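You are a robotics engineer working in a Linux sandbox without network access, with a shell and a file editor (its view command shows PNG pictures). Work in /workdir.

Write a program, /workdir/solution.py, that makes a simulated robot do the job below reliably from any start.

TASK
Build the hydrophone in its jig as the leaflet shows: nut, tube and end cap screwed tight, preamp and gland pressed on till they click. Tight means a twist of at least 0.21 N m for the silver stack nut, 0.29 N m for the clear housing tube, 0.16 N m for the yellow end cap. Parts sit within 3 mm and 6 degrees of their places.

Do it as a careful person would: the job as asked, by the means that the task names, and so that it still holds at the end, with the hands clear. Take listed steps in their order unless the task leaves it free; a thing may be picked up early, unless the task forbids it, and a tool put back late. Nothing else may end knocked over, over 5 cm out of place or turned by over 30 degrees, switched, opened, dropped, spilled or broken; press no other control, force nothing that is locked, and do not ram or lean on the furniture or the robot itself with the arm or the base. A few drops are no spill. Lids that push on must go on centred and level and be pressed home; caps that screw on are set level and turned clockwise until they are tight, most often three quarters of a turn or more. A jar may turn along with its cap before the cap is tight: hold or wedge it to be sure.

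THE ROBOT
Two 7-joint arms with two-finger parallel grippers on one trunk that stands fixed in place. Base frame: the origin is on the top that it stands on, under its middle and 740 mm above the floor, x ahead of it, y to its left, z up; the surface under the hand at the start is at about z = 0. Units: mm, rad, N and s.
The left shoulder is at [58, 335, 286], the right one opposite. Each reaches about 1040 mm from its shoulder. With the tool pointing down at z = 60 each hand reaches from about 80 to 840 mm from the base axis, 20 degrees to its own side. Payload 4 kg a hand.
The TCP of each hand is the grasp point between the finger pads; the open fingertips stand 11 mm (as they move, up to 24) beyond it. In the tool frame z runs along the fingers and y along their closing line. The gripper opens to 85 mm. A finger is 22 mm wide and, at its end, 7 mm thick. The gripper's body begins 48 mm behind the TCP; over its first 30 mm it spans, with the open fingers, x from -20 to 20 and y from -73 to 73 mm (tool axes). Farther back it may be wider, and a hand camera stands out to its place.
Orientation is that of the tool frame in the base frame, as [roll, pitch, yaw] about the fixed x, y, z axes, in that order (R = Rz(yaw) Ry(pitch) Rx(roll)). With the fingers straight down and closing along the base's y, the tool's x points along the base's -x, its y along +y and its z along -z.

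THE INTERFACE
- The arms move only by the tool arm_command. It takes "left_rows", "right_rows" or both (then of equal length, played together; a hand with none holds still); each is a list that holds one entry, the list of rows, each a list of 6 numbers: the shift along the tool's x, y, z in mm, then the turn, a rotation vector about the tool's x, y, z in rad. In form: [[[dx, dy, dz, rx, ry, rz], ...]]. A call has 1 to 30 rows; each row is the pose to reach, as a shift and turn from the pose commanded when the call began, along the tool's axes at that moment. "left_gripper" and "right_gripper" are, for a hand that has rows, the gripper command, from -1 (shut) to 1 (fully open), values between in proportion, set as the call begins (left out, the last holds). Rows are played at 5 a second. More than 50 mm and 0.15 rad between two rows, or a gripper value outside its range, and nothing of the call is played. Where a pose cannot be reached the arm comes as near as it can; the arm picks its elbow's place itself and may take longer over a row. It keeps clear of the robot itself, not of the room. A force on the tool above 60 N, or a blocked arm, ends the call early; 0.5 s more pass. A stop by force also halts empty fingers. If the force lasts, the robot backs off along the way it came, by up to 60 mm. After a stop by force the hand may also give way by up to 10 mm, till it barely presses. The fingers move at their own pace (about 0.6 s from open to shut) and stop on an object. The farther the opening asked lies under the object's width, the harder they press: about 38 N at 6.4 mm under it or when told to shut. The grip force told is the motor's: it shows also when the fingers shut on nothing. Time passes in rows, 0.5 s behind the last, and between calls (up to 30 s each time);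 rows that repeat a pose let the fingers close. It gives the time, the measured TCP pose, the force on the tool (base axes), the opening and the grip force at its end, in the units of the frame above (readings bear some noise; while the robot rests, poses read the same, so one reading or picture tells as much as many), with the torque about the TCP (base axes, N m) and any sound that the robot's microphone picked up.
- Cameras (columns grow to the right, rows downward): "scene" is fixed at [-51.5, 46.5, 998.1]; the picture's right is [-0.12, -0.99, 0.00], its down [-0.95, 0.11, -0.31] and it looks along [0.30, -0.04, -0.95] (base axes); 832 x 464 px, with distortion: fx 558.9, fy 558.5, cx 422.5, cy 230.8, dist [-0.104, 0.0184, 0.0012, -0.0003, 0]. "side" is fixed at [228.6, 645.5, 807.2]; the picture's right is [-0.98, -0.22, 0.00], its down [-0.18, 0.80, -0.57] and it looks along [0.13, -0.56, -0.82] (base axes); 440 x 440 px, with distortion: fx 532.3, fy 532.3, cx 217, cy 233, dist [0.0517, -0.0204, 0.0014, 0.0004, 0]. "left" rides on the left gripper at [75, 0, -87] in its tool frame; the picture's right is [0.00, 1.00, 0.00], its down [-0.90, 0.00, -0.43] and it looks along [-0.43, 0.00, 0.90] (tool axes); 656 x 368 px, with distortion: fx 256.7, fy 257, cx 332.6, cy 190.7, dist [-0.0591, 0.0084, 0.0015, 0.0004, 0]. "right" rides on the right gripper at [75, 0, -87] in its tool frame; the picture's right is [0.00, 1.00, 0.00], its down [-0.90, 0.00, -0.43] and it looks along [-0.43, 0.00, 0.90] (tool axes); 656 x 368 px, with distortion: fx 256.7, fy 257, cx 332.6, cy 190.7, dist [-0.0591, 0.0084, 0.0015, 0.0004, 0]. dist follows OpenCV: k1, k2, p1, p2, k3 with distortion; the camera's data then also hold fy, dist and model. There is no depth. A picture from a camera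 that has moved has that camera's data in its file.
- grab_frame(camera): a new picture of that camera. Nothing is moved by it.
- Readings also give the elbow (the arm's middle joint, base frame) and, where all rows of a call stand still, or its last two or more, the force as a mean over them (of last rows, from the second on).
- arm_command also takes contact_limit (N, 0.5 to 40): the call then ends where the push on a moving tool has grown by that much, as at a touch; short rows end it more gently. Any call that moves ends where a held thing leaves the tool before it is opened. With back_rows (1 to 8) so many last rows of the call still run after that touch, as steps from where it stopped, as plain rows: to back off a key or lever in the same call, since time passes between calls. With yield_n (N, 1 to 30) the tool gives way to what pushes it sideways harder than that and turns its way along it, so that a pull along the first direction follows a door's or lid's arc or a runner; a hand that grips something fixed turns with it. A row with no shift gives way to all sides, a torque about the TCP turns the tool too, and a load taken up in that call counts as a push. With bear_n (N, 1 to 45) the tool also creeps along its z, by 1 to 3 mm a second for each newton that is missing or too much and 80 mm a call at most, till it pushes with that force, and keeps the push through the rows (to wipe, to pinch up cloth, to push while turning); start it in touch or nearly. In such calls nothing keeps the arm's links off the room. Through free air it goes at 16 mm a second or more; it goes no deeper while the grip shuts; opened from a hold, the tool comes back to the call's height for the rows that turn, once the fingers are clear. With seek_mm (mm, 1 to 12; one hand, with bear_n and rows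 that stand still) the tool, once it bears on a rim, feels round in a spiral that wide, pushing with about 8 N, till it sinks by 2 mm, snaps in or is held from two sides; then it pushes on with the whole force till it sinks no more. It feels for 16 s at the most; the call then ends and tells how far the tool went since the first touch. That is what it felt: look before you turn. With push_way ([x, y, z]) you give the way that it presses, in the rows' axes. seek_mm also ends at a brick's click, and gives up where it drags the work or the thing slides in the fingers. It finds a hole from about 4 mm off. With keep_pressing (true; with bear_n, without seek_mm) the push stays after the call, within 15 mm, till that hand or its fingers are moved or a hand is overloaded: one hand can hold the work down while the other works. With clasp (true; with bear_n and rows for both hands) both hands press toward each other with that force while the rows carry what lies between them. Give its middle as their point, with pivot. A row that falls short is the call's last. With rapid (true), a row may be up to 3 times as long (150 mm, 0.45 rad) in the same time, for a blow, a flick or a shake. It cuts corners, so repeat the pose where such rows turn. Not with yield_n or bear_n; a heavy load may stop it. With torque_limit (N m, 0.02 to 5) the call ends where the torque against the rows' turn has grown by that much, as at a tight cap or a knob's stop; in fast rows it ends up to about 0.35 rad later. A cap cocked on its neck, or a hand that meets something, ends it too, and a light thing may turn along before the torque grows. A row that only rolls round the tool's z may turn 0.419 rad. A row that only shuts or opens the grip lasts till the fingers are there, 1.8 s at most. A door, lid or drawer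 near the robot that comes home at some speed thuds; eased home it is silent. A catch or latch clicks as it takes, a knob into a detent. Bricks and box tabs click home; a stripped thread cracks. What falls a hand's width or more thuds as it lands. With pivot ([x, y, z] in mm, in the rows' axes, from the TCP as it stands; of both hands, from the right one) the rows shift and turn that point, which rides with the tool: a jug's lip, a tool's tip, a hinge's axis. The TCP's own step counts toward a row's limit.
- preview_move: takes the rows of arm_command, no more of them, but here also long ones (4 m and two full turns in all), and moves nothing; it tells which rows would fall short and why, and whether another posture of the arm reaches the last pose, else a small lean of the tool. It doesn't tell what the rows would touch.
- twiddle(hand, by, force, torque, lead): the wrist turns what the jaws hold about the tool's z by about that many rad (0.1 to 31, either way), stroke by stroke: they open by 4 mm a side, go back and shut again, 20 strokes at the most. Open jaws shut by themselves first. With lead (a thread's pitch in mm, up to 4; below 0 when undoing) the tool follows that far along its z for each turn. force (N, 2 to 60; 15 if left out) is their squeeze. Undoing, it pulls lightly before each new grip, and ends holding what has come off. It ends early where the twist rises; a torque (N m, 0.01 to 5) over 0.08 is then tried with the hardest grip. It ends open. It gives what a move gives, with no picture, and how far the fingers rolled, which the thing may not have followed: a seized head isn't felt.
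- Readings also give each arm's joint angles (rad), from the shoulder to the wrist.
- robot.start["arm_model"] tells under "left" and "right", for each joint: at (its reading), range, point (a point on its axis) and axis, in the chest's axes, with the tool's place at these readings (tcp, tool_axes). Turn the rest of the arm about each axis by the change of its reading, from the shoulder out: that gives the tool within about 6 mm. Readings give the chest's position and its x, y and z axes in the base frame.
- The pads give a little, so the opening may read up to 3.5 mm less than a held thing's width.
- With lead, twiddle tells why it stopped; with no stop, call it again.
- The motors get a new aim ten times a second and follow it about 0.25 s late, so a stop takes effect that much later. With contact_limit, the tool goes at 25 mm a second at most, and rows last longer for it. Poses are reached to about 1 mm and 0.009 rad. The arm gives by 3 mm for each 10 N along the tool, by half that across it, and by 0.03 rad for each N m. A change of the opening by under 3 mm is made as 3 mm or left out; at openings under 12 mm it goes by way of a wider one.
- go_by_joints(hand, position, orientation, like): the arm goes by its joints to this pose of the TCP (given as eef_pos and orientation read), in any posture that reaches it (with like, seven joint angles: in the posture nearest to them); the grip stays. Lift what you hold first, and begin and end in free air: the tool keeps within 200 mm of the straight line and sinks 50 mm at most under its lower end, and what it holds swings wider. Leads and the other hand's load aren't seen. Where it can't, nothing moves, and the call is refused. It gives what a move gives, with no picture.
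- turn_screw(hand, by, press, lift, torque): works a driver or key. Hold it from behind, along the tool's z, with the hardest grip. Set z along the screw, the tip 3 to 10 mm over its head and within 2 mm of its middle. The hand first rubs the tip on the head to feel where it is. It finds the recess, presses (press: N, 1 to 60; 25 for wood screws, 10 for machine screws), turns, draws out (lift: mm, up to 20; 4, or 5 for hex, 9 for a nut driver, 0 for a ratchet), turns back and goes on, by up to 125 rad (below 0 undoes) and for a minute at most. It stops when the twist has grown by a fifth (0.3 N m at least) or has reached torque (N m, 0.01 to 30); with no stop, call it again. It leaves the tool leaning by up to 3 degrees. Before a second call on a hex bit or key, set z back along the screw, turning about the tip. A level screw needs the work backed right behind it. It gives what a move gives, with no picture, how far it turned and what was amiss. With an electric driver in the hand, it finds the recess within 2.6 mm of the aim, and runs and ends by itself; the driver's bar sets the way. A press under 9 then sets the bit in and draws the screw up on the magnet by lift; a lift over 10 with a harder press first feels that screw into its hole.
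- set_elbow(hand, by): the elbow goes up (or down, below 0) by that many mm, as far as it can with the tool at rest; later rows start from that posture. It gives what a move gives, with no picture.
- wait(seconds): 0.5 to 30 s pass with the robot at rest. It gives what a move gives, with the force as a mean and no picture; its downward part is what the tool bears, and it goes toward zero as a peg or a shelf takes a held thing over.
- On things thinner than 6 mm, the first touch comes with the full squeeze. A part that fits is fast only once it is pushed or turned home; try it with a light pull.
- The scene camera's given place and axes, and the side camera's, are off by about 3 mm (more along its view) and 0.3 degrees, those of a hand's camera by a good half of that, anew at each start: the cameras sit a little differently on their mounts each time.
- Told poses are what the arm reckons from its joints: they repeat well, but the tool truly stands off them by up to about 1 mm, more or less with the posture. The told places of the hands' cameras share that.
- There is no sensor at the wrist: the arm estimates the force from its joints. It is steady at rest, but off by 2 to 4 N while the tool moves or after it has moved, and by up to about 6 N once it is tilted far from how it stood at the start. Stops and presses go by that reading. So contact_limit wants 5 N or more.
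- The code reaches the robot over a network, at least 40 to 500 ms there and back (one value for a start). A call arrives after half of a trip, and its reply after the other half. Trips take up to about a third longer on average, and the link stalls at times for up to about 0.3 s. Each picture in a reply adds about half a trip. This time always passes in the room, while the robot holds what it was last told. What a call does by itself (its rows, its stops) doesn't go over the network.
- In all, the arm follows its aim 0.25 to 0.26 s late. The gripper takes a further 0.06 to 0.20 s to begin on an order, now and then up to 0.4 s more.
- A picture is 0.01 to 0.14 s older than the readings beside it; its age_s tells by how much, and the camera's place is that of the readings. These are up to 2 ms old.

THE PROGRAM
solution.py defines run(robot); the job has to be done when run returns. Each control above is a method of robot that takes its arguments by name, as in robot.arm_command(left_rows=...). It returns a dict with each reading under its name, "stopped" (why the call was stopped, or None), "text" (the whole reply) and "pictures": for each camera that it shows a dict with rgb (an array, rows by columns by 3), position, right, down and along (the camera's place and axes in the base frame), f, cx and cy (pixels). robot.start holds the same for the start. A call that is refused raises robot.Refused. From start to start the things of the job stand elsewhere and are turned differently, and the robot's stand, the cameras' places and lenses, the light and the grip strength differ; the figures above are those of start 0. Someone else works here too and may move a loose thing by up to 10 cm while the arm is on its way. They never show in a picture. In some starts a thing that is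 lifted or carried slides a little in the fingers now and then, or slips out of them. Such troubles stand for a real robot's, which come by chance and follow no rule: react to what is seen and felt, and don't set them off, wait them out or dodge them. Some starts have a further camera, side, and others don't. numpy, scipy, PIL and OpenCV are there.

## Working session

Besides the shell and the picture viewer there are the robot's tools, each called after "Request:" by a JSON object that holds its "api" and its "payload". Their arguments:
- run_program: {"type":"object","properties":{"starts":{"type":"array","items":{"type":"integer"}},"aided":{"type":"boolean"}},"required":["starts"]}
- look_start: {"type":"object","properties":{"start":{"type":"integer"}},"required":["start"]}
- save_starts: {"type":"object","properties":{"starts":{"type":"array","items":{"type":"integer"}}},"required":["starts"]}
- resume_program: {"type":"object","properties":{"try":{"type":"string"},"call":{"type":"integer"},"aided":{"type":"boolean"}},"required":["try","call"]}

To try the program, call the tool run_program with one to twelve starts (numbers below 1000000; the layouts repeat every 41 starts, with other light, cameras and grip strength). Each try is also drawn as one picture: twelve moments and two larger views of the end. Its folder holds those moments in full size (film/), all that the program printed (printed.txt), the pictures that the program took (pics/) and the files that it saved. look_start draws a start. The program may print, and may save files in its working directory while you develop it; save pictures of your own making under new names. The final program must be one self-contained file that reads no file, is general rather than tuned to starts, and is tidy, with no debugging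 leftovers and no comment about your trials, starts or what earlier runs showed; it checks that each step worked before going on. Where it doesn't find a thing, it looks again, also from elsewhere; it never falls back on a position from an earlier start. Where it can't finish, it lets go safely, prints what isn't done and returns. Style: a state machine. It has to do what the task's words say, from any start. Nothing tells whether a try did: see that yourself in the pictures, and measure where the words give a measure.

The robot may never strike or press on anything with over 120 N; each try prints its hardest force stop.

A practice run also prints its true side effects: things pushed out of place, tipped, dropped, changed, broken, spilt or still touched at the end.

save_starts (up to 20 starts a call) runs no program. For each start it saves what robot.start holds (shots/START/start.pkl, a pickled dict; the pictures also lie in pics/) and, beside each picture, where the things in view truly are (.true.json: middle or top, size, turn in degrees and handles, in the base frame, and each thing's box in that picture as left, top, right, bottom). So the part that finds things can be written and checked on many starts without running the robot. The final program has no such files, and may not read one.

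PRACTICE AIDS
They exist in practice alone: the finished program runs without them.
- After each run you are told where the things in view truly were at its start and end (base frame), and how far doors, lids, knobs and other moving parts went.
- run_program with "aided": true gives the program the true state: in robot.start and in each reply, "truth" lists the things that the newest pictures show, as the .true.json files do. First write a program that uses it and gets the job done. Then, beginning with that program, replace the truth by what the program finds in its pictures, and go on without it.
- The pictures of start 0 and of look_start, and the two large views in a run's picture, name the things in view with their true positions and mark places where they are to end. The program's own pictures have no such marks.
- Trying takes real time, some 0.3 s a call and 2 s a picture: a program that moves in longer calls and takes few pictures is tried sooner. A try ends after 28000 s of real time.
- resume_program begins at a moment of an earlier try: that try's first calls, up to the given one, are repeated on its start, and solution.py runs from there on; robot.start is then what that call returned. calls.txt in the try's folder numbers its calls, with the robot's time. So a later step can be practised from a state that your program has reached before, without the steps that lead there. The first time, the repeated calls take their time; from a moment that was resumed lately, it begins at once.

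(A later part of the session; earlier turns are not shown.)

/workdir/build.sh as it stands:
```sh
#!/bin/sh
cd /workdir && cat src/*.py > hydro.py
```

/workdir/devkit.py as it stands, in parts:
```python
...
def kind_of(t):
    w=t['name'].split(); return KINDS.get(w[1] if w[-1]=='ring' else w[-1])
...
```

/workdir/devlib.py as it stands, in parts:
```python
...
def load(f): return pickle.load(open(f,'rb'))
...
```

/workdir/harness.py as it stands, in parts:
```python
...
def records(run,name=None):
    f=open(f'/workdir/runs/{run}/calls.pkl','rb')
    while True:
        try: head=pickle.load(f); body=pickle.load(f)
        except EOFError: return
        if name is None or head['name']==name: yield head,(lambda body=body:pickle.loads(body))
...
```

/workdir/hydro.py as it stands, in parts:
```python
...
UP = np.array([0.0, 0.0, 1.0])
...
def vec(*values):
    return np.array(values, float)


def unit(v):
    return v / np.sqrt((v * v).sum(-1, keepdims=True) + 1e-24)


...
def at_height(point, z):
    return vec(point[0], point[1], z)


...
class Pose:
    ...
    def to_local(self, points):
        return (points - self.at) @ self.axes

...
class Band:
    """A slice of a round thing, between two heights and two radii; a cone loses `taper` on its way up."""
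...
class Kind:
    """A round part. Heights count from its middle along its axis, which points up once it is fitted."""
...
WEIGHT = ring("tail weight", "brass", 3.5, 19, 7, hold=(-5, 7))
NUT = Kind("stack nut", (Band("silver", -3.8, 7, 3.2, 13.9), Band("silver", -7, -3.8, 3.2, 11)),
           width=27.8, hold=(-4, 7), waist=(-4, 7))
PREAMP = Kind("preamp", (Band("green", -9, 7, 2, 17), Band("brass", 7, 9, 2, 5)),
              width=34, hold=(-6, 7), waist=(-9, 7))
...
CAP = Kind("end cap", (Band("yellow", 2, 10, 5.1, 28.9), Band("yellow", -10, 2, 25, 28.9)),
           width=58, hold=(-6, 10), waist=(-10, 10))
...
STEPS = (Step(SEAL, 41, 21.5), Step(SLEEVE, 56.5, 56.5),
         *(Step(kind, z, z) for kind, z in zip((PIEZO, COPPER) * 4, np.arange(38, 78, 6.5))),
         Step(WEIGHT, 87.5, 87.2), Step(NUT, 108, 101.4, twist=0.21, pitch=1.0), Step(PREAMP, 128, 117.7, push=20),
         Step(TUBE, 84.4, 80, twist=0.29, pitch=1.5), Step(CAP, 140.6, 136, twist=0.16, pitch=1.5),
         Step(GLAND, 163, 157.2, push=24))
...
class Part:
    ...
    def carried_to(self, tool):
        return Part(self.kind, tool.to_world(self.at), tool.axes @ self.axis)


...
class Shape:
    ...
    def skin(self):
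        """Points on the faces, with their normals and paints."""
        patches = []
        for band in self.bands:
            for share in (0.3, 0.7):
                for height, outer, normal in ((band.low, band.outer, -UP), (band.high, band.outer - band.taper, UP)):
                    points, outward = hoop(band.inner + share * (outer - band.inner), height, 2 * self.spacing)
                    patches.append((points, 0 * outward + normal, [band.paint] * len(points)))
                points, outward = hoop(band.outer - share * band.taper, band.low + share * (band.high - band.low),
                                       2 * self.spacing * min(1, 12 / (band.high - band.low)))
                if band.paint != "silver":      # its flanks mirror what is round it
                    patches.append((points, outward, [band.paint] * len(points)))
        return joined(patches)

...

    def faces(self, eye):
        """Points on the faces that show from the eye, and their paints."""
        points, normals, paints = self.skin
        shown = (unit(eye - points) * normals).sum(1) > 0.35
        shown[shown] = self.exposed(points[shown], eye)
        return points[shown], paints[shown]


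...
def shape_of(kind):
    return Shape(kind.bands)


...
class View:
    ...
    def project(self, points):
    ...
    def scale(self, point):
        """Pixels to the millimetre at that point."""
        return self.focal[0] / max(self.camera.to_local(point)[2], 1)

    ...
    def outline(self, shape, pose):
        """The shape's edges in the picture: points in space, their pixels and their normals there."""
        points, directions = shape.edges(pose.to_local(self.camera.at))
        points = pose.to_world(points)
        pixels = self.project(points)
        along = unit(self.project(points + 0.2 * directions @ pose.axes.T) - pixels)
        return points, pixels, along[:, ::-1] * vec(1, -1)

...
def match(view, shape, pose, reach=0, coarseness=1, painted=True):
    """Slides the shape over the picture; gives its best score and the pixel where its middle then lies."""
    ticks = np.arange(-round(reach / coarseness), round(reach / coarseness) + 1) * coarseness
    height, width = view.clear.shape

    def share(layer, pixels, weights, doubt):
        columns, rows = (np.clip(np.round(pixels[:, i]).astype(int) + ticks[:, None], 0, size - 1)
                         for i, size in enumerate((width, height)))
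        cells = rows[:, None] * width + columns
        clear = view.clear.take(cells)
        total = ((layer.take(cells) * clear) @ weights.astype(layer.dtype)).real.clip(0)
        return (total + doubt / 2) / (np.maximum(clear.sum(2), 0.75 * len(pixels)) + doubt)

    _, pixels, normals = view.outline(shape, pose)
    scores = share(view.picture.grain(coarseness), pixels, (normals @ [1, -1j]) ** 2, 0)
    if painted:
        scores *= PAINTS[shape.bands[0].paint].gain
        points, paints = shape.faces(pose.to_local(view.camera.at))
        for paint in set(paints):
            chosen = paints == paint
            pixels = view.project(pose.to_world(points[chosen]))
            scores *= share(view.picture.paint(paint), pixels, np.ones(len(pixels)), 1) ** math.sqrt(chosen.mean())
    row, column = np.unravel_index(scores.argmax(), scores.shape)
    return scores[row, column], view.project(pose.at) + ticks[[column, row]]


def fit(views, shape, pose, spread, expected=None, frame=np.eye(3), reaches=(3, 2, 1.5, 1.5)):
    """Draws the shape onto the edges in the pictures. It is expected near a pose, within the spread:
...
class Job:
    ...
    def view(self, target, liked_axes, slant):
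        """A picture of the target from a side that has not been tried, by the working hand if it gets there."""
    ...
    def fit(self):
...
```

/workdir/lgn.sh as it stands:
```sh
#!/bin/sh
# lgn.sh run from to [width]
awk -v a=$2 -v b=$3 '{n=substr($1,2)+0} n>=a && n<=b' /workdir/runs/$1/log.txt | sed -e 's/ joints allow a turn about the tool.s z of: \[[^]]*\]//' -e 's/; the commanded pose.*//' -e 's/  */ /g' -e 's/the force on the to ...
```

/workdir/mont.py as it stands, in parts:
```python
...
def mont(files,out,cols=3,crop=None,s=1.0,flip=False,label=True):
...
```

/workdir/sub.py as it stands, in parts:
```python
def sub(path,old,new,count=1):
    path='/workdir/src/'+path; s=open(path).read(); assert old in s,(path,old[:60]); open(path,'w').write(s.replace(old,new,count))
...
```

```bash
cd /workdir && export OMP_NUM_THREADS=1 && cat rig.py | head -40; cat mont.py; cat devkit.py; cat > t/x.py <<'E'
import pickle
s=pickle.load(open('/workdir/shots/0/start.pkl','rb')) if __import__('os').path.exists('/workdir/shots/0/start.pkl') else None
print(s['arm_model'])
E
python - < t/x.py; nproc; free -g
```

```text
from vis import *
import time,types
class FakeArm(Arm):
    def __init__(s,side,rd): s.side,s.readings=side,rd
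def rig(run):
    d=shots(run); S=d['shots']; rd={}; cur=[None]
    robot=types.SimpleNamespace(start={'pictures':{'scene':0}},grab_frame=lambda camera:{'pictures':{camera:cur[0]['pic']}})
    b=Bench(vec(*S[0]['pic']['position'])); E=Eyes(robot,{s:FakeArm(s,rd) for s in SIDES},b)
    def grab(s): cur[0]=s; rd.update(s['rd']); return E.grab(s['cam'])
    grab(S[0]); E.find_bench(); b.jig=MOUNTS[run,'left'][1]
    for side in SIDES: E.mounts[side]=MOUNTS[run,side][0]
    ov=grab(S[0]); E.mounts['scene'],_=calibrate([ov],b.jig,.3); b.leaflet=find_leaflet(ov,b.jig)
    grab(S[4]); grab([s for s in S if s['tag']=='cal1'][-1])
    return d,b,E,grab
def shade(v):
    return np.ascontiguousarray((np.clip(v.picture.rgb,0,255)*(0.4+0.6*v.clear[...,None])).astype(np.uint8)[:,:,::-1])
def breakdown(v,p):
    sh=shape_of(p.kind); _,px,n=v.outline(sh,p.pose); c=v.sample(v.clear,px)
    g=v.picture.grain(1); gg=g[np.clip(px[:,1].round().astype(int),0,g.shape[0]-1),np.clip(px[:,0].round().astype(int),0,g.shape[1]-1)]
    out=f'edge {(gg*(n@[1,-1j])**2*c).real.sum()/max(c.sum(),1):.2f} clear {c.mean():.2f}'
    pts,paints=sh.faces(p.pose.to_local(v.camera.at))
    for a in set(paints):
        q=v.project(p.pose.to_world(pts[paints==a])); L=v.picture.paint(a)
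        out+=f' {a} {v.sample(L,q).mean():.2f} (h{np.median(v.sample(v.picture.colours()[0],q)):.0f} d{np.median(v.sample(v.picture.colours()[1],q)):.2f} l{np.median(v.sample(v.picture.colours()[2],q)):.0f})'
    return out
def crop(v,p,size=220):
    h=int(shape_of(p.kind).size*v.scale(p.at)*0.7)+6
    return cv2.resize(draw(v,[(shape_of(p.kind),p.pose)],p.at,s=max(2,round(size/2/h)),half=h),(size,size))
import cv2,numpy as np,sys
def mont(files,out,cols=3,crop=None,s=1.0,flip=False,label=True):
    ims=[]
    for f in files:
        im=cv2.imread(f) if isinstance(f,str) else f
        if crop: im=im[crop[1]:crop[3],crop[0]:crop[2]]
        if flip: im=im[::-1,::-1]
        im=np.ascontiguousarray(cv2.resize(im,None,fx=s,fy=s,interpolation=cv2.INTER_CUBIC if s>1 else cv2.INTER_AREA))
        if label and isinstance(f,str): cv2.putText(im,f.split('/')[-1][:-4],(3,14),0,0.5,(255,0,255),1)
        ims.append(im)
    H=max(i.shape[0] for i in ims); W=max(i.shape[1] for i in ims)
    ims=[cv2.copyMakeBorder(i,0,H-i.shape[0],0,W-i.shape[1],0) for i in ims]
    while len(ims)%cols: ims.append(np.zeros_like(ims[0]))
    cv2.imwrite(out,np.vstack([np.hstack(ims[i:i+cols]) for i in range(0,len(ims),cols)]))
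from hydro import *
import lay,pickle
KINDS={'seal':SEAL,'sleeve':SLEEVE,'piezo':PIEZO,'contact':COPPER,'weight':WEIGHT,'nut':NUT,'can':PREAMP,'tube':TUBE,'cap':CAP,'gland':GLAND}
def kind_of(t):
    w=t['name'].split(); return KINDS.get(w[1] if w[-1]=='ring' else w[-1])
def true_part(t,J=None):
    k=kind_of(t); c=vec(*t['centre']); tilt=rad(t['tilt'])
    if t['tilt']<3: return Part(k,c,UP.copy())
    az=heading(rad(t['yaw']-90))
    if t['tilt']<45 and J is not None:
        d=c-J-vec(12,0,0); e=np.abs(d[:2])-vec(150,300); i=int(np.argmax(e)); az=np.eye(3)[i]*np.sign(d[i])
    return Part(k,c,az*math.sin(tilt)+UP*math.cos(tilt))
def true_bench(i):
    T=lay.truth(i); s=[t for t in T if 'seal' in t['name']][0]['centre']; J=vec(s[0]-90,s[1]-120,0)
    st=pickle.load(open(f'/workdir/shots/{i}/start.pkl','rb'))
    b=Bench(st['pictures']['scene']['position'],J,true_leaflet(T,J),[true_part(t,J) for t in T if kind_of(t)])
    return b
def true_leaflet(T,J):
    L=[t for t in T if 'leaflet' in t['name']]
    c,y=(at_height(L[0]['centre'],0),rad(L[0]['yaw']+90)) if L else (J+vec(280,0,0),0)
    return Pose(c-heading(y)*96.5,turn(UP*y)@turn(vec(0,LEAFLET_SLOPE,0)))
{'left': {'at': [-0.42778, 0.34278, -0.7388, 1.60902, 0.23824, 1.28264, 2.79113], 'range': [[-3.05433, 3.05433], [-2.19911, 2.19911], [-3.05433, 3.05433], [0.03491, 2.53073], [-3.05433, 3.05433], [-2.04204, 2.04204], [-3.05433, 3.05433]], 'point': [[60.0, 330.0, -128.3], [57.8, 334.9, 0.0], [119.5, 370.0, 198.2], [182.1, 393.4, 397.8], [368.1, 318.9, 339.9], [463.4, 283.9, 309.8], [463.3, 283.7, 142.4]], 'axis': [[0.0, 0.0, -1.0], [-0.4149, 0.9099, 0.0], [0.3058, 0.1395, 0.9418], [0.2704, 0.9358, -0.2264], [0.9005, -0.3289, -0.2843], [0.3431, 0.9393, -0.0001], [-0.0001, 0.0, -1.0]], 'slides': [False, False, False, False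, False, False, False], 'tcp': [463.3, 283.7, 0.3], 'tool_axes': [[-1.0, -0.0002, 0.0001], [-0.0002, 1.0, 0.0], [-0.0001, 0.0, -1.0]]}, 'right': {'at': [0.1316, 0.41748, -0.5414, 1.57533, 0.2227, 1.213, 2.42164], 'range': [[-3.05433, 3.05433], [-2.19911, 2.19911], [-3.05433, 3.05433], [0.03491, 2.53073], [-3.05433, 3.05433], [-2.04204, 2.04204], [-3.05433, 3.05433]], 'point': [[60.0, -330.0, -128.3], [60.7, -335.3, 0.0], [146.1, -330.5, 192.3], [227.0, -314.2, 386.0], [370.7, -181.4, 314.0], [445.5, -116.2, 276.8], [444.9, -116.0, 109.3]], 'axis': [[0.0, 0.0, 1.0], [-0.1312, 0.9914, 0.0], [-0.402, -0.0532, -0.9141], [-0.5794, 0.7878, 0.209], [-0.7072, -0.6134, 0.3516], [-0.6546, 0.7559, 0.0022], [0.0027, -0.0006, 1.0]], 'slides': [False, False, False, False, False, False, False], 'tcp': [444.6, -115.9, -32.7], 'tool_axes': [[-1.0, 0.0062, 0.0027], [0.0062, 1.0, 0.0006], [-0.0027, 0.0006, -1.0]]}}
1
               total        used        free      shared  buff/cache   available
Mem:               3           0           3           0           0           3
Swap:              0           0           0
```

```bash
cd /workdir && grep -n TROUBLE runs/032_start58/log.txt | cut -c1-220 | head -12; ./lgn.sh 032_start54 470 530 200
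```

```text
23:[99 215] TROUBLE injected drop of seal ring
91:[288 515] TROUBLE injected drop of piezo ring
98:[300 527] TROUBLE the piezo ring is not on the work
162:[455 750] TROUBLE injected drop of tail weight
180:[494 802] TROUBLE the stack nut has moved
187:[505 813] TROUBLE the stack nut has moved
196:[524 843] TROUBLE injected drop of stack nut
221:[573 1108] TROUBLE stopped in row 4 (right hand): the arm was blocked (upper arm on something outside); the commanded pose is now the measured one
298:[726 1398] TROUBLE injected drop of end cap
355:[809 1433] TROUBLE there is no way to the work with the end cap
434:[923 1494] TROUBLE there is no way to the work with the end cap
507:[1031 1565] TROUBLE there is no way to the work with the end cap
[472 819] LOOK 10 r cpu 70
[478 830] take_stock pream 0.49; stack nut [ 278.6 -460.5 6.8] ax [0. 0. 1.] true [280.0, -461.0, 7.0] tilt 180 err [-1.4 0.5 -0.2] 0.25
[478 830] PICK 10 r cpu 73
[482 836] find_again shift [ 1. -0.9 -0. ] true [280.0, -461.0, 7.0] tilt 180 err [-0.5 -0.3 -0.2] sc 0.65
[486 847] FIT 10 r cpu 73
[489 852] find_held change [0.2 0.1 0.6] 2.3deg true [355.0, -139.0, 142.0] tilt 180 err [-0.5 -0. -0.2] sc 0.30
[489 852] find_rod [ 354.3 -139.5 -0. ] change [ 0.2 0.2 -0. ]
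[491 858] arm_command {} p [356.4, -144.1, 131.7] F [0.6, 1.2, -0.3] Mz 0.03 w 28.2 q7 -2.194 | right stopped in row 18 (right hand): touch
[492 870] arm_command {'bear_n': 7, 'seek_mm': 3} p [358.1, -143.9, 119.9] F [-1.8, 2.0, -1.4] Mz -0.01 w 27.5 q7 -2.168 | right the right tool went since the first touch: [0.9, -0.3, -0.6] stopped in
[494 873] SCREW 10 r cpu 74
[496 911] twiddle {'by': 8} p [353.7, -139.0, 119.0] F [0.4, 0.2, -0.7] Mz 0.01 w 41.3 q7 -2.475 | fingers rolled: 7.994 strokes: 4
[498 956] twiddle {'by': 8} p [354.2, -139.6, 119.5] F [-1.1, 1.1, -1.3] Mz -0.13 w 41.3 q7 -0.972 | fingers rolled: 7.994 strokes: 4
[498 956] TROUBLE the stack nut does not get tight
[498 956] RECOVER 10 r cpu 74
[499 958] CHECK 10 r cpu 74
[502 960] find_on_work stack nut [ 354.1 -139.6 97.3] ax [-0.01 0.01 1. ] true [355.0, -140.0, 101.0] tilt 180 err [-0.9 0.4 -3.7] sc 0.46
[502 960] SCREW 10 r cpu 74
[504 962] TROUBLE the stack nut does not get tight
[504 962] RECOVER 10 r cpu 74
[504 962] CHECK 10 r cpu 74
[507 965] find_on_work stack nut [ 354.1 -139.6 97.4] ax [0.01 0.01 1. ] true [355.0, -140.0, 101.0] tilt 180 err [-0.9 0.4 -3.6] sc 0.53
[507 965] SCREW 10 r cpu 75
[511 1005] twiddle {'by': 8} p [353.8, -139.5, 118.0] F [-0.6, 0.4, -0.3] Mz -0.07 w 41.6 q7 -2.885 | fingers rolled: 7.994 strokes: 4
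[511 1005] TROUBLE the stack nut does not get tight
[511 1005] RECOVER 10 r cpu 75
[512 1006] CHECK 10 r cpu 75
[515 1009] set_elbow {'by': 80.09751089569386} p [356.7, -138.7, 177.5] F [-1.0, 1.0, -1.0] Mz -0.06 w 85.1 q7 -3.06 | right hand out of reach, approached as far as the arm can: row 1
[516 1009] find_on_work stack nut [ 354. -139.5 96.5] ax [-0.01 0. 1. ] true [355.0, -139.0, 101.0] tilt 180 err [-1. -0.5 -4.5] sc 0.35
[516 1009] SCREW 10 r cpu 75
[519 1014] set_elbow {'by': 198.74767018841953} p [354.7, -139.1, 168.0] F [-0.7, 0.5, 0.0] Mz 0.01 w 43.5 q7 -3.061 | right hand out of reach, approached as far as the arm can: row 1
[519 1014] TROUBLE the stack nut does not get tight
[519 1014] RECOVER 10 r cpu 75
[519 1014] CHECK 10 r cpu 75
[522 1015] REFUSED set_elbow 422.36904356674415 is not a number from -400 to 400
[522 1015] TROUBLE set_elbow was refused: 422.36904356674415 is not a number from -400 to 400
[522 1015] RECOVER 10 r cpu 75
```

```bash
cd /workdir && export OMP_NUM_THREADS=1 && cat > t/nutset.py <<'E'
# collects nut views with truth: (view, Part fitted, true tilt, tag)
from harness import *
import glob
out=[]
runs=sorted(os.path.basename(os.path.dirname(p)) for p in glob.glob('runs/03[012]_*/calls.pkl'))
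for run in runs:
    try:
        for head,load in records(run):
            if head['done']<10 or head['done']>14 or not head['truth']: continue
            want=STEPS[head['done']].kind
            if want not in (NUT,PREAMP,CAP): continue
            T=[t for t in head['truth'] if kind_of(t) is want]
            if not T: continue
            a=load()
            if a is None: continue
            n=head['name']
            if n=='take_stock' and len(a)>4 and a[4] is want:
                if np.linalg.norm(a[2]-T[0]['centre'])<30: out.append((run,head['n'],n,want,a,T[0]))
            elif n in('find_again','find_held','find_on_work'): out.append((run,head['n'],n,want,a,T[0]))
    except Exception as e: print(run,repr(e)[:80])
    pickle.dump([o for o in out],open(f't/flip_{run}.pkl','wb')); 
    print(run,Counter((o[3].name[:3],o[2][:9],o[5]['tilt']>120) for o in out).most_common(20).__len__(),[(o[1],o[3].name[:3],o[5]['tilt']) for o in out if o[5]['tilt']>30]); out=[]
E
python - < t/nutset.py; du -sh t; df -h /workdir | tail -1
```

```text
031_start42 12 []
031_start43 0 []
031_start44 12 []
031_start46 12 []
031_start47 0 []
031_start49 12 []
031_start50 12 []
031_start51 12 []
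031_start52 12 []
031_start53 12 []
032_start41 5 [(547, 'sta', 180), (551, 'sta', 180), (558, 'sta', 90), (569, 'sta', 90), (573, 'sta', 90), (580, 'sta', 90)]
032_start43 2 []
032_start47 12 []
032_start54 6 [(478, 'sta', 180), (482, 'sta', 180), (489, 'sta', 180), (502, 'sta', 180), (507, 'sta', 180), (516, 'sta', 180)]
032_start55 12 []
032_start56 12 []
032_start57 6 [(502, 'sta', 180), (506, 'sta', 180), (523, 'sta', 180), (527, 'sta', 180), (534, 'sta', 180), (551, 'sta', 180), (560, 'sta', 180), (766, 'sta', 180)]
032_start58 11 []
032_start59 12 []
032_start60 12 []
96M	t
/dev/vda        252G  5.1G   77G   7% /
```

```bash
cd /workdir && export OMP_NUM_THREADS=1 && cat > t/nutshow.py <<'E'
from harness import *; import glob; from mont import mont
ims=[]
def crop(v,at,r,tag):
    c=v.project(at); h=int(r*v.scale(at)); im=np.clip(v.picture.rgb,0,255).astype(np.uint8)[:,:,::-1]
    im=cv2.getRectSubPix(np.ascontiguousarray(im),(2*h,2*h),tuple(map(float,c))); im=cv2.resize(im,(170,170),interpolation=cv2.INTER_CUBIC)
    cv2.putText(im,tag,(2,11),0,.38,(255,0,255),1); return im
for run in os.environ['R'].split():
    for r,n,name,k,a,t in pickle.load(open(f't/flip_{run}.pkl','rb')):
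        if k.name[:3]!=os.environ.get('K','sta'): continue
        vs=a[1] if name=='take_stock' else [a[0]]
        for v in vs: ims.append(crop(v,vec(*t['centre']),k.radius*1.6,f"{run[-2:]}:{n} {name[5:9]} {t['tilt']}"))
mont(ims,'v/a.png',9)
E
R="032_start41 032_start54 032_start57 032_start55 032_start56 032_start59 032_start60" python - < t/nutshow.py
```

```text
(no output)
```

View /workdir/v/a.png

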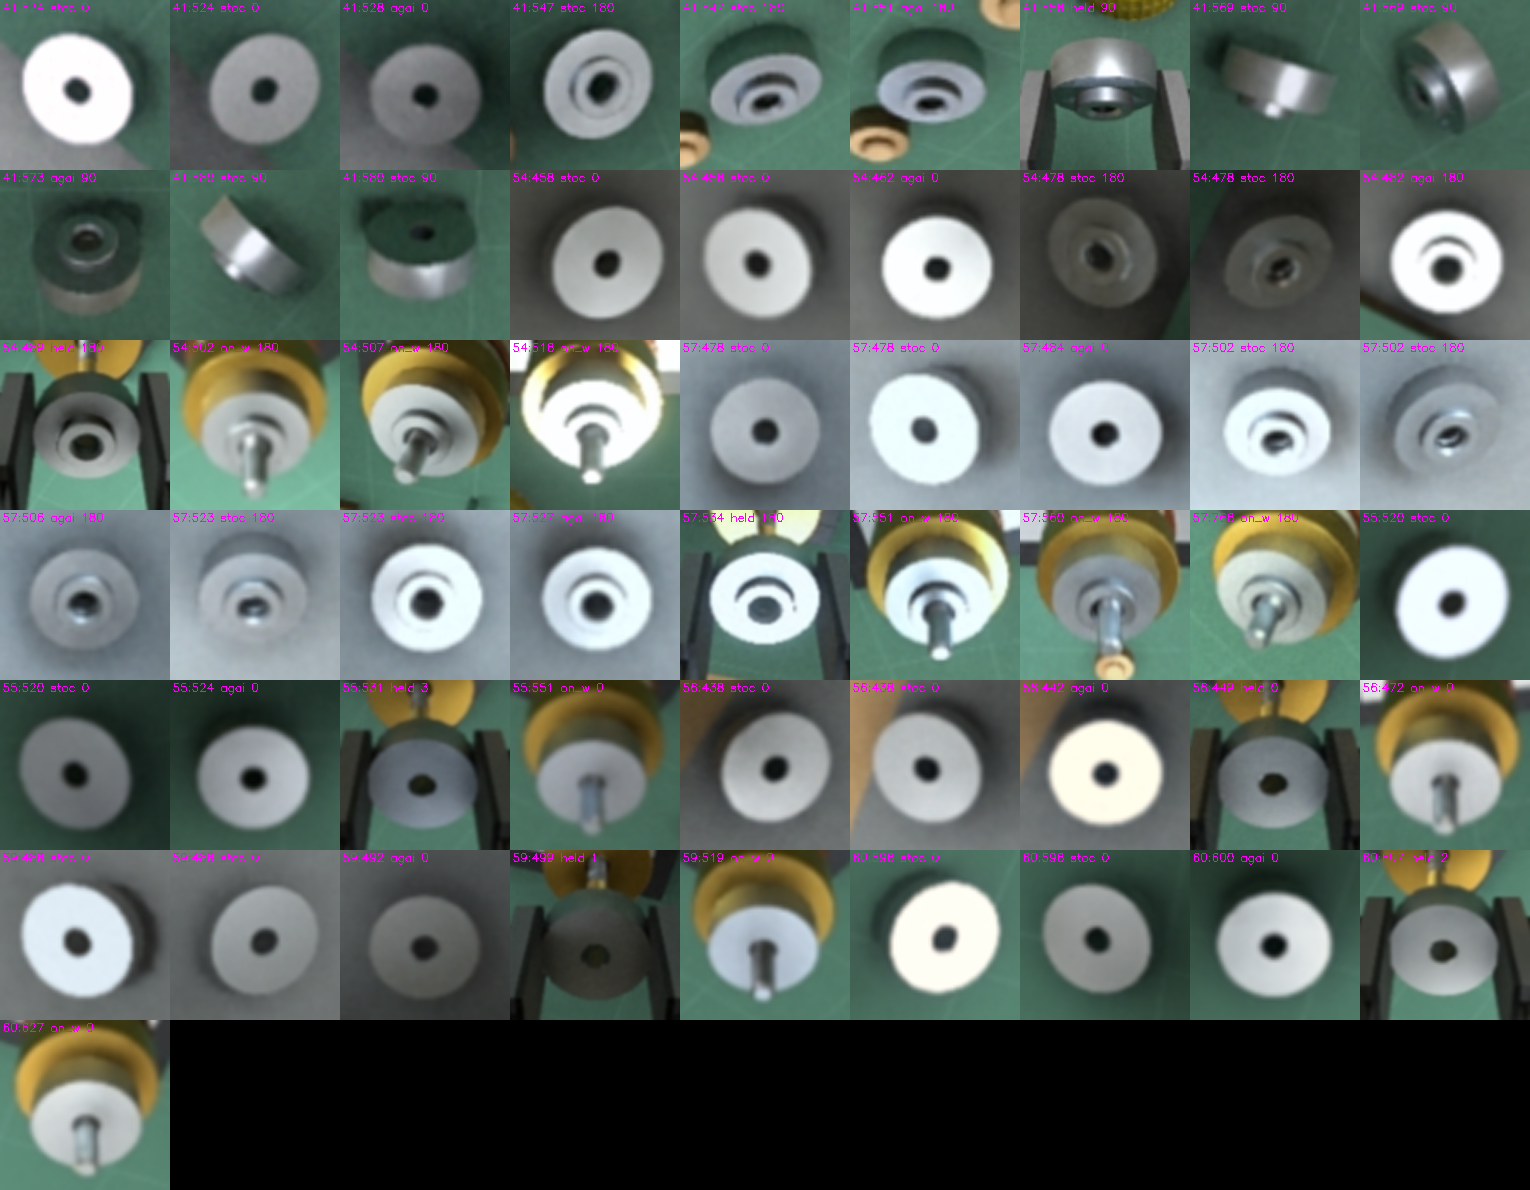

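```bash
cd /workdir && export OMP_NUM_THREADS=1 && cat sub.py && cat > t/x.py <<'E'
from sub import *
sub('d_kit','''NUT = Kind("stack nut", (Band("silver", -3.8, 7, 3.2, 13.9), Band("silver", -7, -3.8, 3.2, 11)),
           width=27.8, hold=(-4, 7), waist=(-4, 7))''','''NUT = Kind("stack nut", (Band("silver", -3, 7, 2.9, 13.9), Band("silver", -7, -3, 3.7, 7.1)),
           width=27.8, hold=(-4, 7), waist=(-3, 7))''')
sub('f_sight','''                if band.paint != "silver":      # its flanks mirror what is round it
                    patches.append((points, outward, [band.paint] * len(points)))
''','''                patches.append((points, outward, [band.paint] * len(points)))
''')
sub('f_sight','''    def faces(self, eye):
        """Points on the faces that show from the eye, and their paints."""
        points, normals, paints = self.skin
        shown = (unit(eye - points) * normals).sum(1) > 0.35
''','''    def faces(self, eye, up):
        """Points on the faces that show from the eye, and their paints. Silver that does not face up
        mirrors the bench, and is left out."""
        points, normals, paints = self.skin
        shown = ((unit(eye - points) * normals).sum(1) > 0.35) & ((paints != "silver") | (normals @ up > 0.6))
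''')
sub('f_sight','shape.faces(pose.to_local(view.camera.at))','shape.faces(pose.to_local(view.camera.at), pose.axes[2])')
E
python - < t/x.py; sed -i 's/sh.faces(p.pose.to_local(v.camera.at))/sh.faces(p.pose.to_local(v.camera.at),p.pose.axes[2])/' rig.py; ./build.sh
cat > t/flip.py <<'E'
from harness import *; import glob
def flipped(p): return replace(p,axis=-p.axis)
for f in sorted(glob.glob('t/flip_*.pkl')):
    for r,n,name,k,a,t in pickle.load(open(f,'rb')):
        if k.name[:3]!=os.environ.get('K','sta') or 30<t['tilt']<150: continue
        sh=shape_of(k); c=vec(*t['centre']); s=1 if t['tilt']<90 else -1
        if name=='take_stock': vs=a[1]; sp=vec(6,6,.5,1e-4,1e-4,1e-4)
        elif name=='find_again': vs=[a[0]]; sp=vec(3,3,.1,1e-4,1e-4,1e-4); c=at_height(c,a[1].at[2])
        elif name=='find_held': vs=[a[0]]; sp=vec(.7,.7,1.2,.02,.02,.02); c=a[2].carried_to(a[1]).at
        else: continue
        res=[]
        for sign in (s,-s):
            pose=fit(vs,sh,Part(k,c,UP*sign).pose,sp,reaches=(5,4,3,2,2,1.5))
            res.append([np.mean([match(v,sh,pose,painted=p)[0] for v in vs]) for p in (True,False)]+[np.mean([len(v.outline(sh,pose)[0]) for v in vs])])
        res=np.array(res)
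        if s<0 or os.environ.get('ALL') or res[0,1]<res[1,1]+.1: print(r[2:],n,name[5:10],t['tilt'],'right',res[0].round(2),'wrong',res[1].round(2))
E
ALL=1 python - < t/flip.py
```

```text
def sub(path,old,new,count=1):
    path='/workdir/src/'+path; s=open(path).read(); assert old in s,(path,old[:60]); open(path,'w').write(s.replace(old,new,count))
def between(path,start,end,new):
    path='/workdir/src/'+path; s=open(path).read(); i=s.index(start); j=s.index(end,i) if end else len(s); open(path,'w').write(s[:i]+new+s[j:])
1_start42 349 stock 0 right [ 0.65  0.66 77.  ] wrong [  0.23   0.24 125.  ]
1_start42 354 again 0 right [ 0.63  0.65 77.  ] wrong [  0.33   0.34 125.  ]
1_start42 361 held 2 right [ 0.3   0.43 75.  ] wrong [  0.25   0.32 124.  ]
1_start44 389 stock 0 right [ 0.66  0.67 77.5 ] wrong [  0.27   0.27 126.5 ]
1_start44 394 again 0 right [ 0.67  0.69 78.  ] wrong [  0.34   0.34 127.  ]
1_start44 401 held 1 right [ 0.29  0.51 76.  ] wrong [  0.06   0.11 125.  ]
1_start46 349 stock 0 right [ 0.65  0.67 76.5 ] wrong [  0.27   0.27 123.5 ]
1_start46 353 again 0 right [ 0.63  0.64 77.  ] wrong [  0.31   0.32 126.  ]
1_start46 360 held 0 right [ 0.32  0.44 75.  ] wrong [  0.24   0.31 124.  ]
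1_start49 372 stock 0 right [ 0.57  0.67 71.5 ] wrong [  0.25   0.29 118.5 ]
1_start49 376 again 0 right [ 0.63  0.64 79.  ] wrong [  0.34   0.35 129.  ]
1_start49 384 held 1 right [ 0.46  0.47 76.  ] wrong [  0.25   0.26 125.  ]
1_start50 391 stock 0 right [ 0.57  0.58 77.5 ] wrong [  0.26   0.27 126.5 ]
1_start50 395 again 0 right [ 0.33  0.34 86.  ] wrong [  0.2    0.23 120.  ]
1_start50 402 held 2 right [ 0.18  0.32 84.  ] wrong [  0.03   0.05 109.  ]
1_start50 413 stock 0 right [ 0.67  0.69 78.  ] wrong [  0.25   0.26 126.  ]
1_start50 417 again 0 right [ 0.69  0.7  78.  ] wrong [  0.33   0.34 125.  ]
1_start50 424 held 1 right [ 0.23  0.47 75.  ] wrong [  0.06   0.12 124.  ]
1_start51 351 stock 0 right [ 0.63  0.64 76.  ] wrong [  0.25   0.25 122.  ]
1_start51 357 again 0 right [ 0.58  0.61 72.  ] wrong [  0.27   0.28 121.  ]
1_start51 364 held 1 right [ 0.5   0.51 76.  ] wrong [  0.21   0.22 125.  ]
1_start52 2606 stock 0 right [ 0.61  0.63 78.  ] wrong [  0.24   0.25 125.5 ]
1_start52 2612 again 0 right [ 0.63  0.7  77.  ] wrong [  0.32   0.35 127.  ]
1_start52 2619 held 1 right [ 0.55  0.56 75.  ] wrong [  0.09   0.09 125.  ]
1_start53 363 stock 0 right [ 0.59  0.61 77.  ] wrong [  0.27   0.28 126.5 ]
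1_start53 367 again 0 right [ 0.55  0.56 76.  ] wrong [  0.33   0.34 126.  ]
1_start53 374 held 1 right [ 0.42  0.43 84.  ] wrong [  0.16   0.17 121.  ]
1_start53 385 stock 0 right [ 0.64  0.66 75.  ] wrong [  0.25   0.25 121.  ]
1_start53 389 again 0 right [ 0.62  0.63 78.  ] wrong [  0.28   0.29 127.  ]
1_start53 396 held 2 right [ 0.47  0.48 75.  ] wrong [  0.32   0.34 124.  ]
2_start41 524 stock 0 right [ 0.65  0.66 76.  ] wrong [  0.29   0.3  125.5 ]
2_start41 528 again 0 right [ 0.59  0.6  77.  ] wrong [  0.32   0.32 127.  ]
2_start41 547 stock 180 right [  0.4    0.43 122.5 ] wrong [ 0.32  0.36 80.5 ]
2_start41 551 again 180 right [  0.38   0.47 120.  ] wrong [ 0.33  0.41 86.  ]
2_start43 463 stock 0 right [ 0.62  0.63 78.  ] wrong [  0.28   0.28 125.  ]
2_start43 468 again 0 right [ 0.65  0.66 78.  ] wrong [  0.35   0.35 127.  ]
2_start47 453 stock 0 right [ 0.64  0.66 78.5 ] wrong [  0.23   0.23 126.  ]
2_start47 457 again 0 right [ 0.62  0.63 78.  ] wrong [  0.31   0.32 128.  ]
2_start47 473 stock 0 right [ 0.61  0.62 82.  ] wrong [  0.3    0.32 124.  ]
2_start47 477 again 0 right [ 0.57  0.59 77.  ] wrong [  0.29   0.3  127.  ]
2_start47 484 held 1 right [ 0.51  0.52 76.  ] wrong [  0.34   0.34 125.  ]
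2_start54 458 stock 0 right [ 0.64  0.65 76.5 ] wrong [  0.24   0.24 123.5 ]
2_start54 462 again 0 right [ 0.63  0.65 74.  ] wrong [  0.31   0.32 123.  ]
2_start54 478 stock 180 right [  0.31   0.36 122.  ] wrong [ 0.25  0.28 73.  ]
2_start54 482 again 180 right [  0.44   0.45 127.  ] wrong [ 0.65  0.66 78.  ]
2_start54 489 held 180 right [  0.33   0.38 125.  ] wrong [ 0.26  0.29 76.  ]
2_start55 520 stock 0 right [ 0.6   0.63 77.5 ] wrong [  0.23   0.25 127.5 ]
2_start55 524 again 0 right [ 0.6   0.62 78.  ] wrong [  0.31   0.32 128.  ]
2_start55 531 held 3 right [ 0.37  0.54 76.  ] wrong [  0.07   0.1  124.  ]
2_start56 438 stock 0 right [ 0.62  0.63 78.  ] wrong [  0.24   0.25 125.  ]
2_start56 442 again 0 right [ 0.56  0.59 78.  ] wrong [  0.3    0.32 127.  ]
2_start56 449 held 0 right [ 0.51  0.53 76.  ] wrong [  0.1   0.1 124. ]
2_start57 478 stock 0 right [ 0.6   0.61 73.  ] wrong [  0.25   0.26 118.  ]
2_start57 484 again 0 right [ 0.64  0.65 76.  ] wrong [  0.34   0.34 125.  ]
2_start57 502 stock 180 right [  0.36   0.38 126.5 ] wrong [ 0.26  0.27 77.  ]
2_start57 506 again 180 right [  0.34   0.36 124.  ] wrong [ 0.42  0.44 77.  ]
2_start57 523 stock 180 right [  0.34   0.35 119.5 ] wrong [ 0.36  0.37 72.  ]
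2_start57 527 again 180 right [  0.44   0.45 123.  ] wrong [ 0.51  0.54 74.  ]
2_start57 534 held 180 right [  0.3    0.32 125.  ] wrong [ 0.35  0.43 76.  ]
2_start58 490 stock 0 right [ 0.62  0.63 75.  ] wrong [  0.24   0.24 124.  ]
2_start58 494 again 0 right [ 0.    0.18 86.  ] wrong [  0.     0.08 119.  ]
2_start58 501 stock 0 right [ 0.24  0.25 86.  ] wrong [  0.08   0.12 120.  ]
2_start58 505 again 0 right [ 0.05  0.23 87.  ] wrong [  0.03   0.13 120.  ]
2_start58 512 stock 0 right [ 0.65  0.66 73.  ] wrong [  0.27   0.27 119.5 ]
2_start58 516 again 0 right [ 0.6   0.61 87.  ] wrong [  0.19   0.23 120.  ]
2_start58 534 stock 0 right [ 0.64  0.65 73.  ] wrong [  0.25   0.26 120.5 ]
2_start58 538 again 0 right [ 0.67  0.68 77.  ] wrong [  0.34   0.35 126.  ]
2_start58 545 held 0 right [ 0.2   0.28 76.  ] wrong [  0.12   0.17 125.  ]
2_start59 488 stock 0 right [ 0.69  0.71 76.5 ] wrong [  0.27   0.27 122.  ]
2_start59 492 again 0 right [ 0.68  0.7  72.  ] wrong [  0.34   0.35 121.  ]
2_start59 499 held 1 right [ 0.1   0.38 75.  ] wrong [  0.07   0.26 124.  ]
2_start60 596 stock 0 right [ 0.63  0.64 75.5 ] wrong [  0.26   0.27 122.  ]
2_start60 600 again 0 right [ 0.61  0.62 77.  ] wrong [  0.31   0.32 126.  ]
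2_start60 607 held 2 right [ 0.55  0.56 75.  ] wrong [  0.13   0.13 124.  ]Traceback (most recent call last):
  File "<stdin>", line 2, in <module>
  File "/workdir/sub.py", line 2, in sub
    path='/workdir/src/'+path; s=open(path).read(); assert old in s,(path,old[:60]); open(path,'w').write(s.replace(old,new,count))
                                 ~~~~^^^^^^
FileNotFoundError: [Errno 2] No such file or directory: '/workdir/src/d_kit'
```

```bash
cd /workdir && export OMP_NUM_THREADS=1 && sed -i "s#path='/workdir/src/'+path;#path='/workdir/src/'+path.replace('.py','')+'.py';#" sub.py && python - < t/x.py && ./build.sh && cat >> t/flip.py <<'E'
E
sed -i 's/        if s<0 or os.environ.*/        ratios.setdefault((name,s),[]).append((round(float(res[0,1]\/res[1,1]),2),round(float(res[0,0]),2)))/; s/^def flipped.*/ratios={}/' t/flip.py && echo 'for k,v in ratios.items(): print(k,sorted(v)[:9],"... n",len(v),"median score",np.median([b for a,b in v]))' >> t/flip.py; python - < t/flip.py; K=pre python - < t/flip.py; K=end python - < t/flip.py
```

```text
('take_stock', 1) [(1.97, 0.63), (2.06, 0.6), (2.14, 0.64), (2.25, 0.62), (2.28, 0.64), (2.3, 0.59), (2.31, 0.56), (2.31, 0.62), (2.32, 0.62)] ... n 24 median score 0.62
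('find_again', 1) [(0.98, 0.0), (1.52, 0.63), (1.53, 0.62), (1.53, 0.63), (1.55, 0.6), (1.55, 0.63), (1.58, 0.58), (1.59, 0.61), (1.59, 0.62)] ... n 24 median score 0.61
('find_held', 1) [(1.61, 0.56), (1.62, 0.34), (1.72, 0.33), (1.8, 0.57), (1.91, 0.56), (2.06, 0.57), (2.28, 0.53), (18.86, 0.28), (22.52, 0.23)] ... n 16 median score 0.455
('take_stock', -1) [(1.31, 0.44), (1.35, 0.41), (1.53, 0.36), (1.56, 0.55)] ... n 4 median score 0.425
('find_again', -1) [(0.76, 0.49), (1.01, 0.51), (1.06, 0.43), (2.92, 0.57)] ... n 4 median score 0.5
('find_held', -1) [(0.96, 0.42), (1.21, 0.45)] ... n 2 median score 0.435
('take_stock', 1) [(1.02, 0.29), (1.05, 0.57), (1.05, 0.58), (1.1, 0.48), (1.11, 0.52), (1.11, 0.61), (1.13, 0.38), (1.14, 0.61), (1.15, 0.5)] ... n 23 median score 0.5
('find_again', 1) [(1.07, 0.66), (1.09, 0.6), (1.09, 0.63), (1.1, 0.51), (1.1, 0.65), (1.11, 0.64), (1.11, 0.64), (1.11, 0.66), (1.14, 0.65)] ... n 22 median score 0.5700000000000001
('find_held', 1) [(0.92, 0.39), (0.94, 0.39), (0.99, 0.33), (1.04, 0.35), (1.08, 0.39), (1.09, 0.37), (1.14, 0.41), (1.18, 0.42), (1.22, 0.25)] ... n 19 median score 0.39
('take_stock', 1) [(1.78, 0.55), (1.86, 0.73), (1.97, 0.71), (1.99, 0.57), (2.01, 0.49), (2.02, 0.6), (2.02, 0.65), (2.02, 0.73), (2.04, 0.62)] ... n 19 median score 0.65
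('find_again', 1) [(1.73, 0.28), (1.87, 0.77), (1.9, 0.73), (1.92, 0.7), (1.92, 0.72), (1.92, 0.74), (1.92, 0.77), (1.93, 0.74), (1.94, 0.76)] ... n 19 median score 0.74
('find_held', 1) [(1.93, 0.61), (2.0, 0.59), (2.01, 0.48), (2.01, 0.61), (2.01, 0.64), (2.03, 0.62), (2.04, 0.59), (2.06, 0.56), (2.06, 0.59)] ... n 17 median score 0.6<stdin>:16: RuntimeWarning: divide by zero encountered in scalar divide
```

```bash
cd /workdir && ./lgn.sh 032_start58 563 600 230; ./lgn.sh 032_start58 715 770 170 | head -40; ls runs/032_start58; sed -n 570,576p runs/032_start58/calls.txt | cut -c1-300; grep -h "TROUBLE" runs/031_*/log.txt | sed 's/^\[[^]]*\]//' | cut -c1-90 | sort | uniq -c | sort -rn | head -30
```

```text
[565 1098] find_on_work stack nut [304.8 -39.5 102.6] ax [-0.02 0.02 1. ] true [305.0, -40.0, 101.0] tilt 0 err [-0.2 0.5 1.6] sc 0.60
[565 1098] CHOOSE 11 r cpu 120
[565 1098] LOOK 11 r cpu 120
[571 1104] take_stock preamp [ 184.4 -383.7 8.9] ax [0. 0. 1.] true [185.0, -385.0, 9.0] tilt 0 err [-0.6 1.3 -0.1] 0.30
[571 1104] PICK 11 r cpu 121
[573 1108] arm_command {} p [193.4, -444.6, 108.7] F [-1.5, 0.9, -1.4] Mz -0.24 w 84.8 q7 -0.909 | right the right upper arm leant on something, up to 67 N hardest press of base, trunk or arm so far: 48 N stopped in row 4 (right h
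[573 1108] TROUBLE stopped in row 4 (right hand): the arm was blocked (upper arm on something outside)
[573 1108] RECOVER 11 r cpu 121
[573 1108] CHOOSE 11 r cpu 121
[573 1108] LOOK 11 r cpu 121
[576 1113] set_elbow {'by': 53.928091538241915} p [188.7, -292.8, 162.3] F [-1.6, -0.1, 0.6] Mz 0.01 w 84.8 q7 -0.262 | hardest press of base, trunk or arm so far: 48 N
[580 1116] take_stock preamp [ 184.4 -384.5 9.3] ax [0. 0. 1.] true [185.0, -385.0, 9.0] tilt 0 err [-0.6 0.5 0.3] 0.50
[580 1116] PICK 11 r cpu 122
[584 1119] find_again shift [-0.6 0.5 -0. ] true [185.0, -385.0, 9.0] tilt 0 err [-1.2 1. 0.3] sc 0.50
[588 1129] STAGE 11 r cpu 123
[589 1129] preview: right hand would fall short: row 9, 10, 11, 12, 13, 14 (row 9: joint 1 at its end (1 is at the shoulder); short by 28.0 mm and 0.157 rad; another post
[590 1129] preview: right hand would fall short: row 13, 14, 15, 16, 17 (row 13: joint 1, 6 at its end (1 is at the shoulder); short by 51.0 mm and 0.175 rad; another pos
[591 1129] preview: right hand would fall short: row 10, 11, 12, 13, 14, 15, 16 (row 10: joint 1 at its end (1 is at the shoulder); short by 28.0 mm and 0.157 rad; anothe
[594 1132] preview: right hand would fall short: row 6, 7, 8, 9, 10 (row 6: joint 1 at its end (1 is at the shoulder); short by 17.0 mm and 0.209 rad; another posture of 
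[595 1132] preview: right hand would fall short: row 6, 7, 8, 9, 10, 11, 12, 13, 14 (row 6: joint 1 at its end (1 is at the shoulder); short by 6.0 mm and 0.105 rad; anot
[596 1132] preview: right hand would fall short: row 6, 7, 8, 9, 10 (row 6: joint 1 at its end (1 is at the shoulder); short by 7.0 mm and 0.087 rad; another posture of t
[597 1132] preview: right hand would fall short: row 7, 8, 9, 10, 11, 12, 13, 14 (row 7: joint 1 at its end (1 is at the shoulder); short by 18.0 mm and 0.314 rad; anothe
[598 1132] preview: right hand would fall short: row 7, 8, 9, 10, 11, 12, 13, 14, 15, 16 (row 7: joint 1, 6 at its end (1 is at the shoulder); short by 5.0 mm and 0.052 r
[716 1385] take_stock end cap [ 403.9 -188.3 19.3] ax [0. 0. 1.] true [404.0, -189.0, 19.0] tilt 0 err [-0.1 0.7 0.3] 0.58
[716 1385] PICK 13 r cpu 135
[720 1387] find_again shift [-0.1 0. -0. ] true [404.0, -189.0, 19.0] tilt 0 err [-0.2 0.7 0.3] sc 0.77
[726 1398] INJECT end cap PICK [ 404. -188. 106.]
[726 1398] TROUBLE injected drop of end cap
[726 1398] RECOVER 13 r cpu 136
[727 1398] SEARCH 13 r cpu 136
[730 1401] LOOK 13 r cpu 136
[733 1408] set_elbow {'by': 50.85811645513786} p [332.6, -147.5, 121.5] F [-0.2, 0.8, -0.1] Mz -0.18 w 85.2 q7 -0.518 | hardest press of base, trunk or arm so far: 48 N
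[737 1411] take_stock end cap [ 403.9 -188.8 19.4] ax [0. 0. 1.] true [404.0, -189.0, 19.0] tilt 0 err [-0.1 0.2 0.4] 0.71; cable 0.53
[737 1411] PICK 13 r cpu 137
[741 1413] find_again shift [-0.2 0.3 -0. ] true [404.0, -189.0, 19.0] tilt 0 err [-0.2 0.5 0.4] sc 0.72
[745 1421] FIT 13 r cpu 137
[746 1421] preview: right hand would fall short: row 8 (row 8: joint 1 at its end (1 is at the shoulder); short by 31.0 mm and 0.017 rad; another posture of the arm reach
[747 1421] preview: right hand would fall short: row 9 (row 9: joint 1 at its end (1 is at the shoulder); short by 29.0 mm and 0.0 rad; another posture of the arm reaches
[748 1421] preview: right hand would fall short: row 11 (row 11: joint 1 at its end (1 is at the shoulder); short by 29.0 mm and 0.0 rad; another posture of the arm reach
[751 1424] preview: right hand would fall short: row 6 (row 6: joint 1 at its end (1 is at the shoulder); short by 9.0 mm and 0.035 rad; another posture of the arm reache
[752 1424] preview: right hand would fall short: row 6 (row 6: joint 1 at its end (1 is at the shoulder); short by 10.0 mm and 0.035 rad; another posture of the arm reach
[753 1424] preview: right hand would fall short: row 8 (row 8: joint 1 at its end (1 is at the shoulder); short by 33.0 mm and 0.0 rad; another posture of the arm reaches
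[754 1424] preview: right hand would fall short: row 7 (row 7: joint 1 at its end (1 is at the shoulder); short by 10.0 mm and 0.052 rad; another posture of the arm reach
[755 1424] preview: right hand would fall short: row 6 (row 6: joint 1 at its end (1 is at the shoulder); short by 10.0 mm and 0.052 rad; another posture of the arm reach
[756 1424] preview: right hand would fall short: row 9 (row 9: joint 1 at its end (1 is at the shoulder); short by 33.0 mm and 0.0 rad; another posture of the arm reaches
[759 1425] preview: right hand would fall short: row 7 (row 7: joint 1 at its end (1 is at the shoulder); short by 8.0 mm and 0.035 rad; another posture of the arm reache
[760 1425] preview: right hand would fall short: row 6 (row 6: joint 1 at its end (1 is at the shoulder); short by 10.0 mm and 0.052 rad; another posture of the arm reach
[761 1425] preview: right hand would fall short: row 9 (row 9: joint 1 at its end (1 is at the shoulder); short by 33.0 mm and 0.0 rad; another posture of the arm reaches
[762 1425] preview: right hand would fall short: row 6 (row 6: joint 1 at its end (1 is at the shoulder); short by 8.0 mm and 0.017 rad; another posture of the arm reache
[763 1425] preview: right hand would fall short: row 6 (row 6: joint 1 at its end (1 is at the shoulder); short by 10.0 mm and 0.035 rad; another posture of the arm reach
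[764 1425] preview: right hand would fall short: row 8 (row 8: joint 1 at its end (1 is at the shoulder); short by 28.0 mm and 0.0 rad; another posture of the arm reaches
[767 1426] preview: right hand would fall short: row 6 (row 6: joint 1 at its end (1 is at the shoulder); short by 9.0 mm and 0.017 rad; another posture of the arm reache
[768 1426] preview: right hand would fall short: row 6 (row 6: joint 1 at its end (1 is at the shoulder); short by 10.0 mm and 0.017 rad; another posture of the arm reach
[769 1426] preview: right hand would fall short: row 8 (row 8: joint 1 at its end (1 is at the shoulder); short by 28.0 mm and 0.0 rad; another posture of the arm reaches
[770 1426] preview: right hand would fall short: row 8 (row 8: joint 1 at its end (1 is at the shoulder); short by 10.0 mm and 0.052 rad; another posture of the arm reach
calls.pkl
calls.txt
film
film.png
log.txt
pics
printed.txt
solution.py
states.pkl
570 1104.0 s arm_command
571 1104.0 s grab_frame
572 1105.1 s preview_move
573 1107.6 s arm_command
574 1108.0 s preview_move
575 1111.4 s arm_command
576 1113.3 s set_elbow
      9  TROUBLE too little of the board is seen to check the camera
      9  TROUBLE the stack nut is not where it was seen
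      4  TROUBLE the right hand fell short of its aim
      2  TROUBLE the piezo ring is not where it was seen
      1  TROUBLE the left hand fell short of its aim
      1  TROUBLE the cable gland is not where it was seen
      1  TROUBLE stopped in row 8 (left hand): the held thing left the tool; the commanded pose is
      1  TROUBLE stopped in row 6 (left hand): the held thing left the tool; the commanded pose is
```

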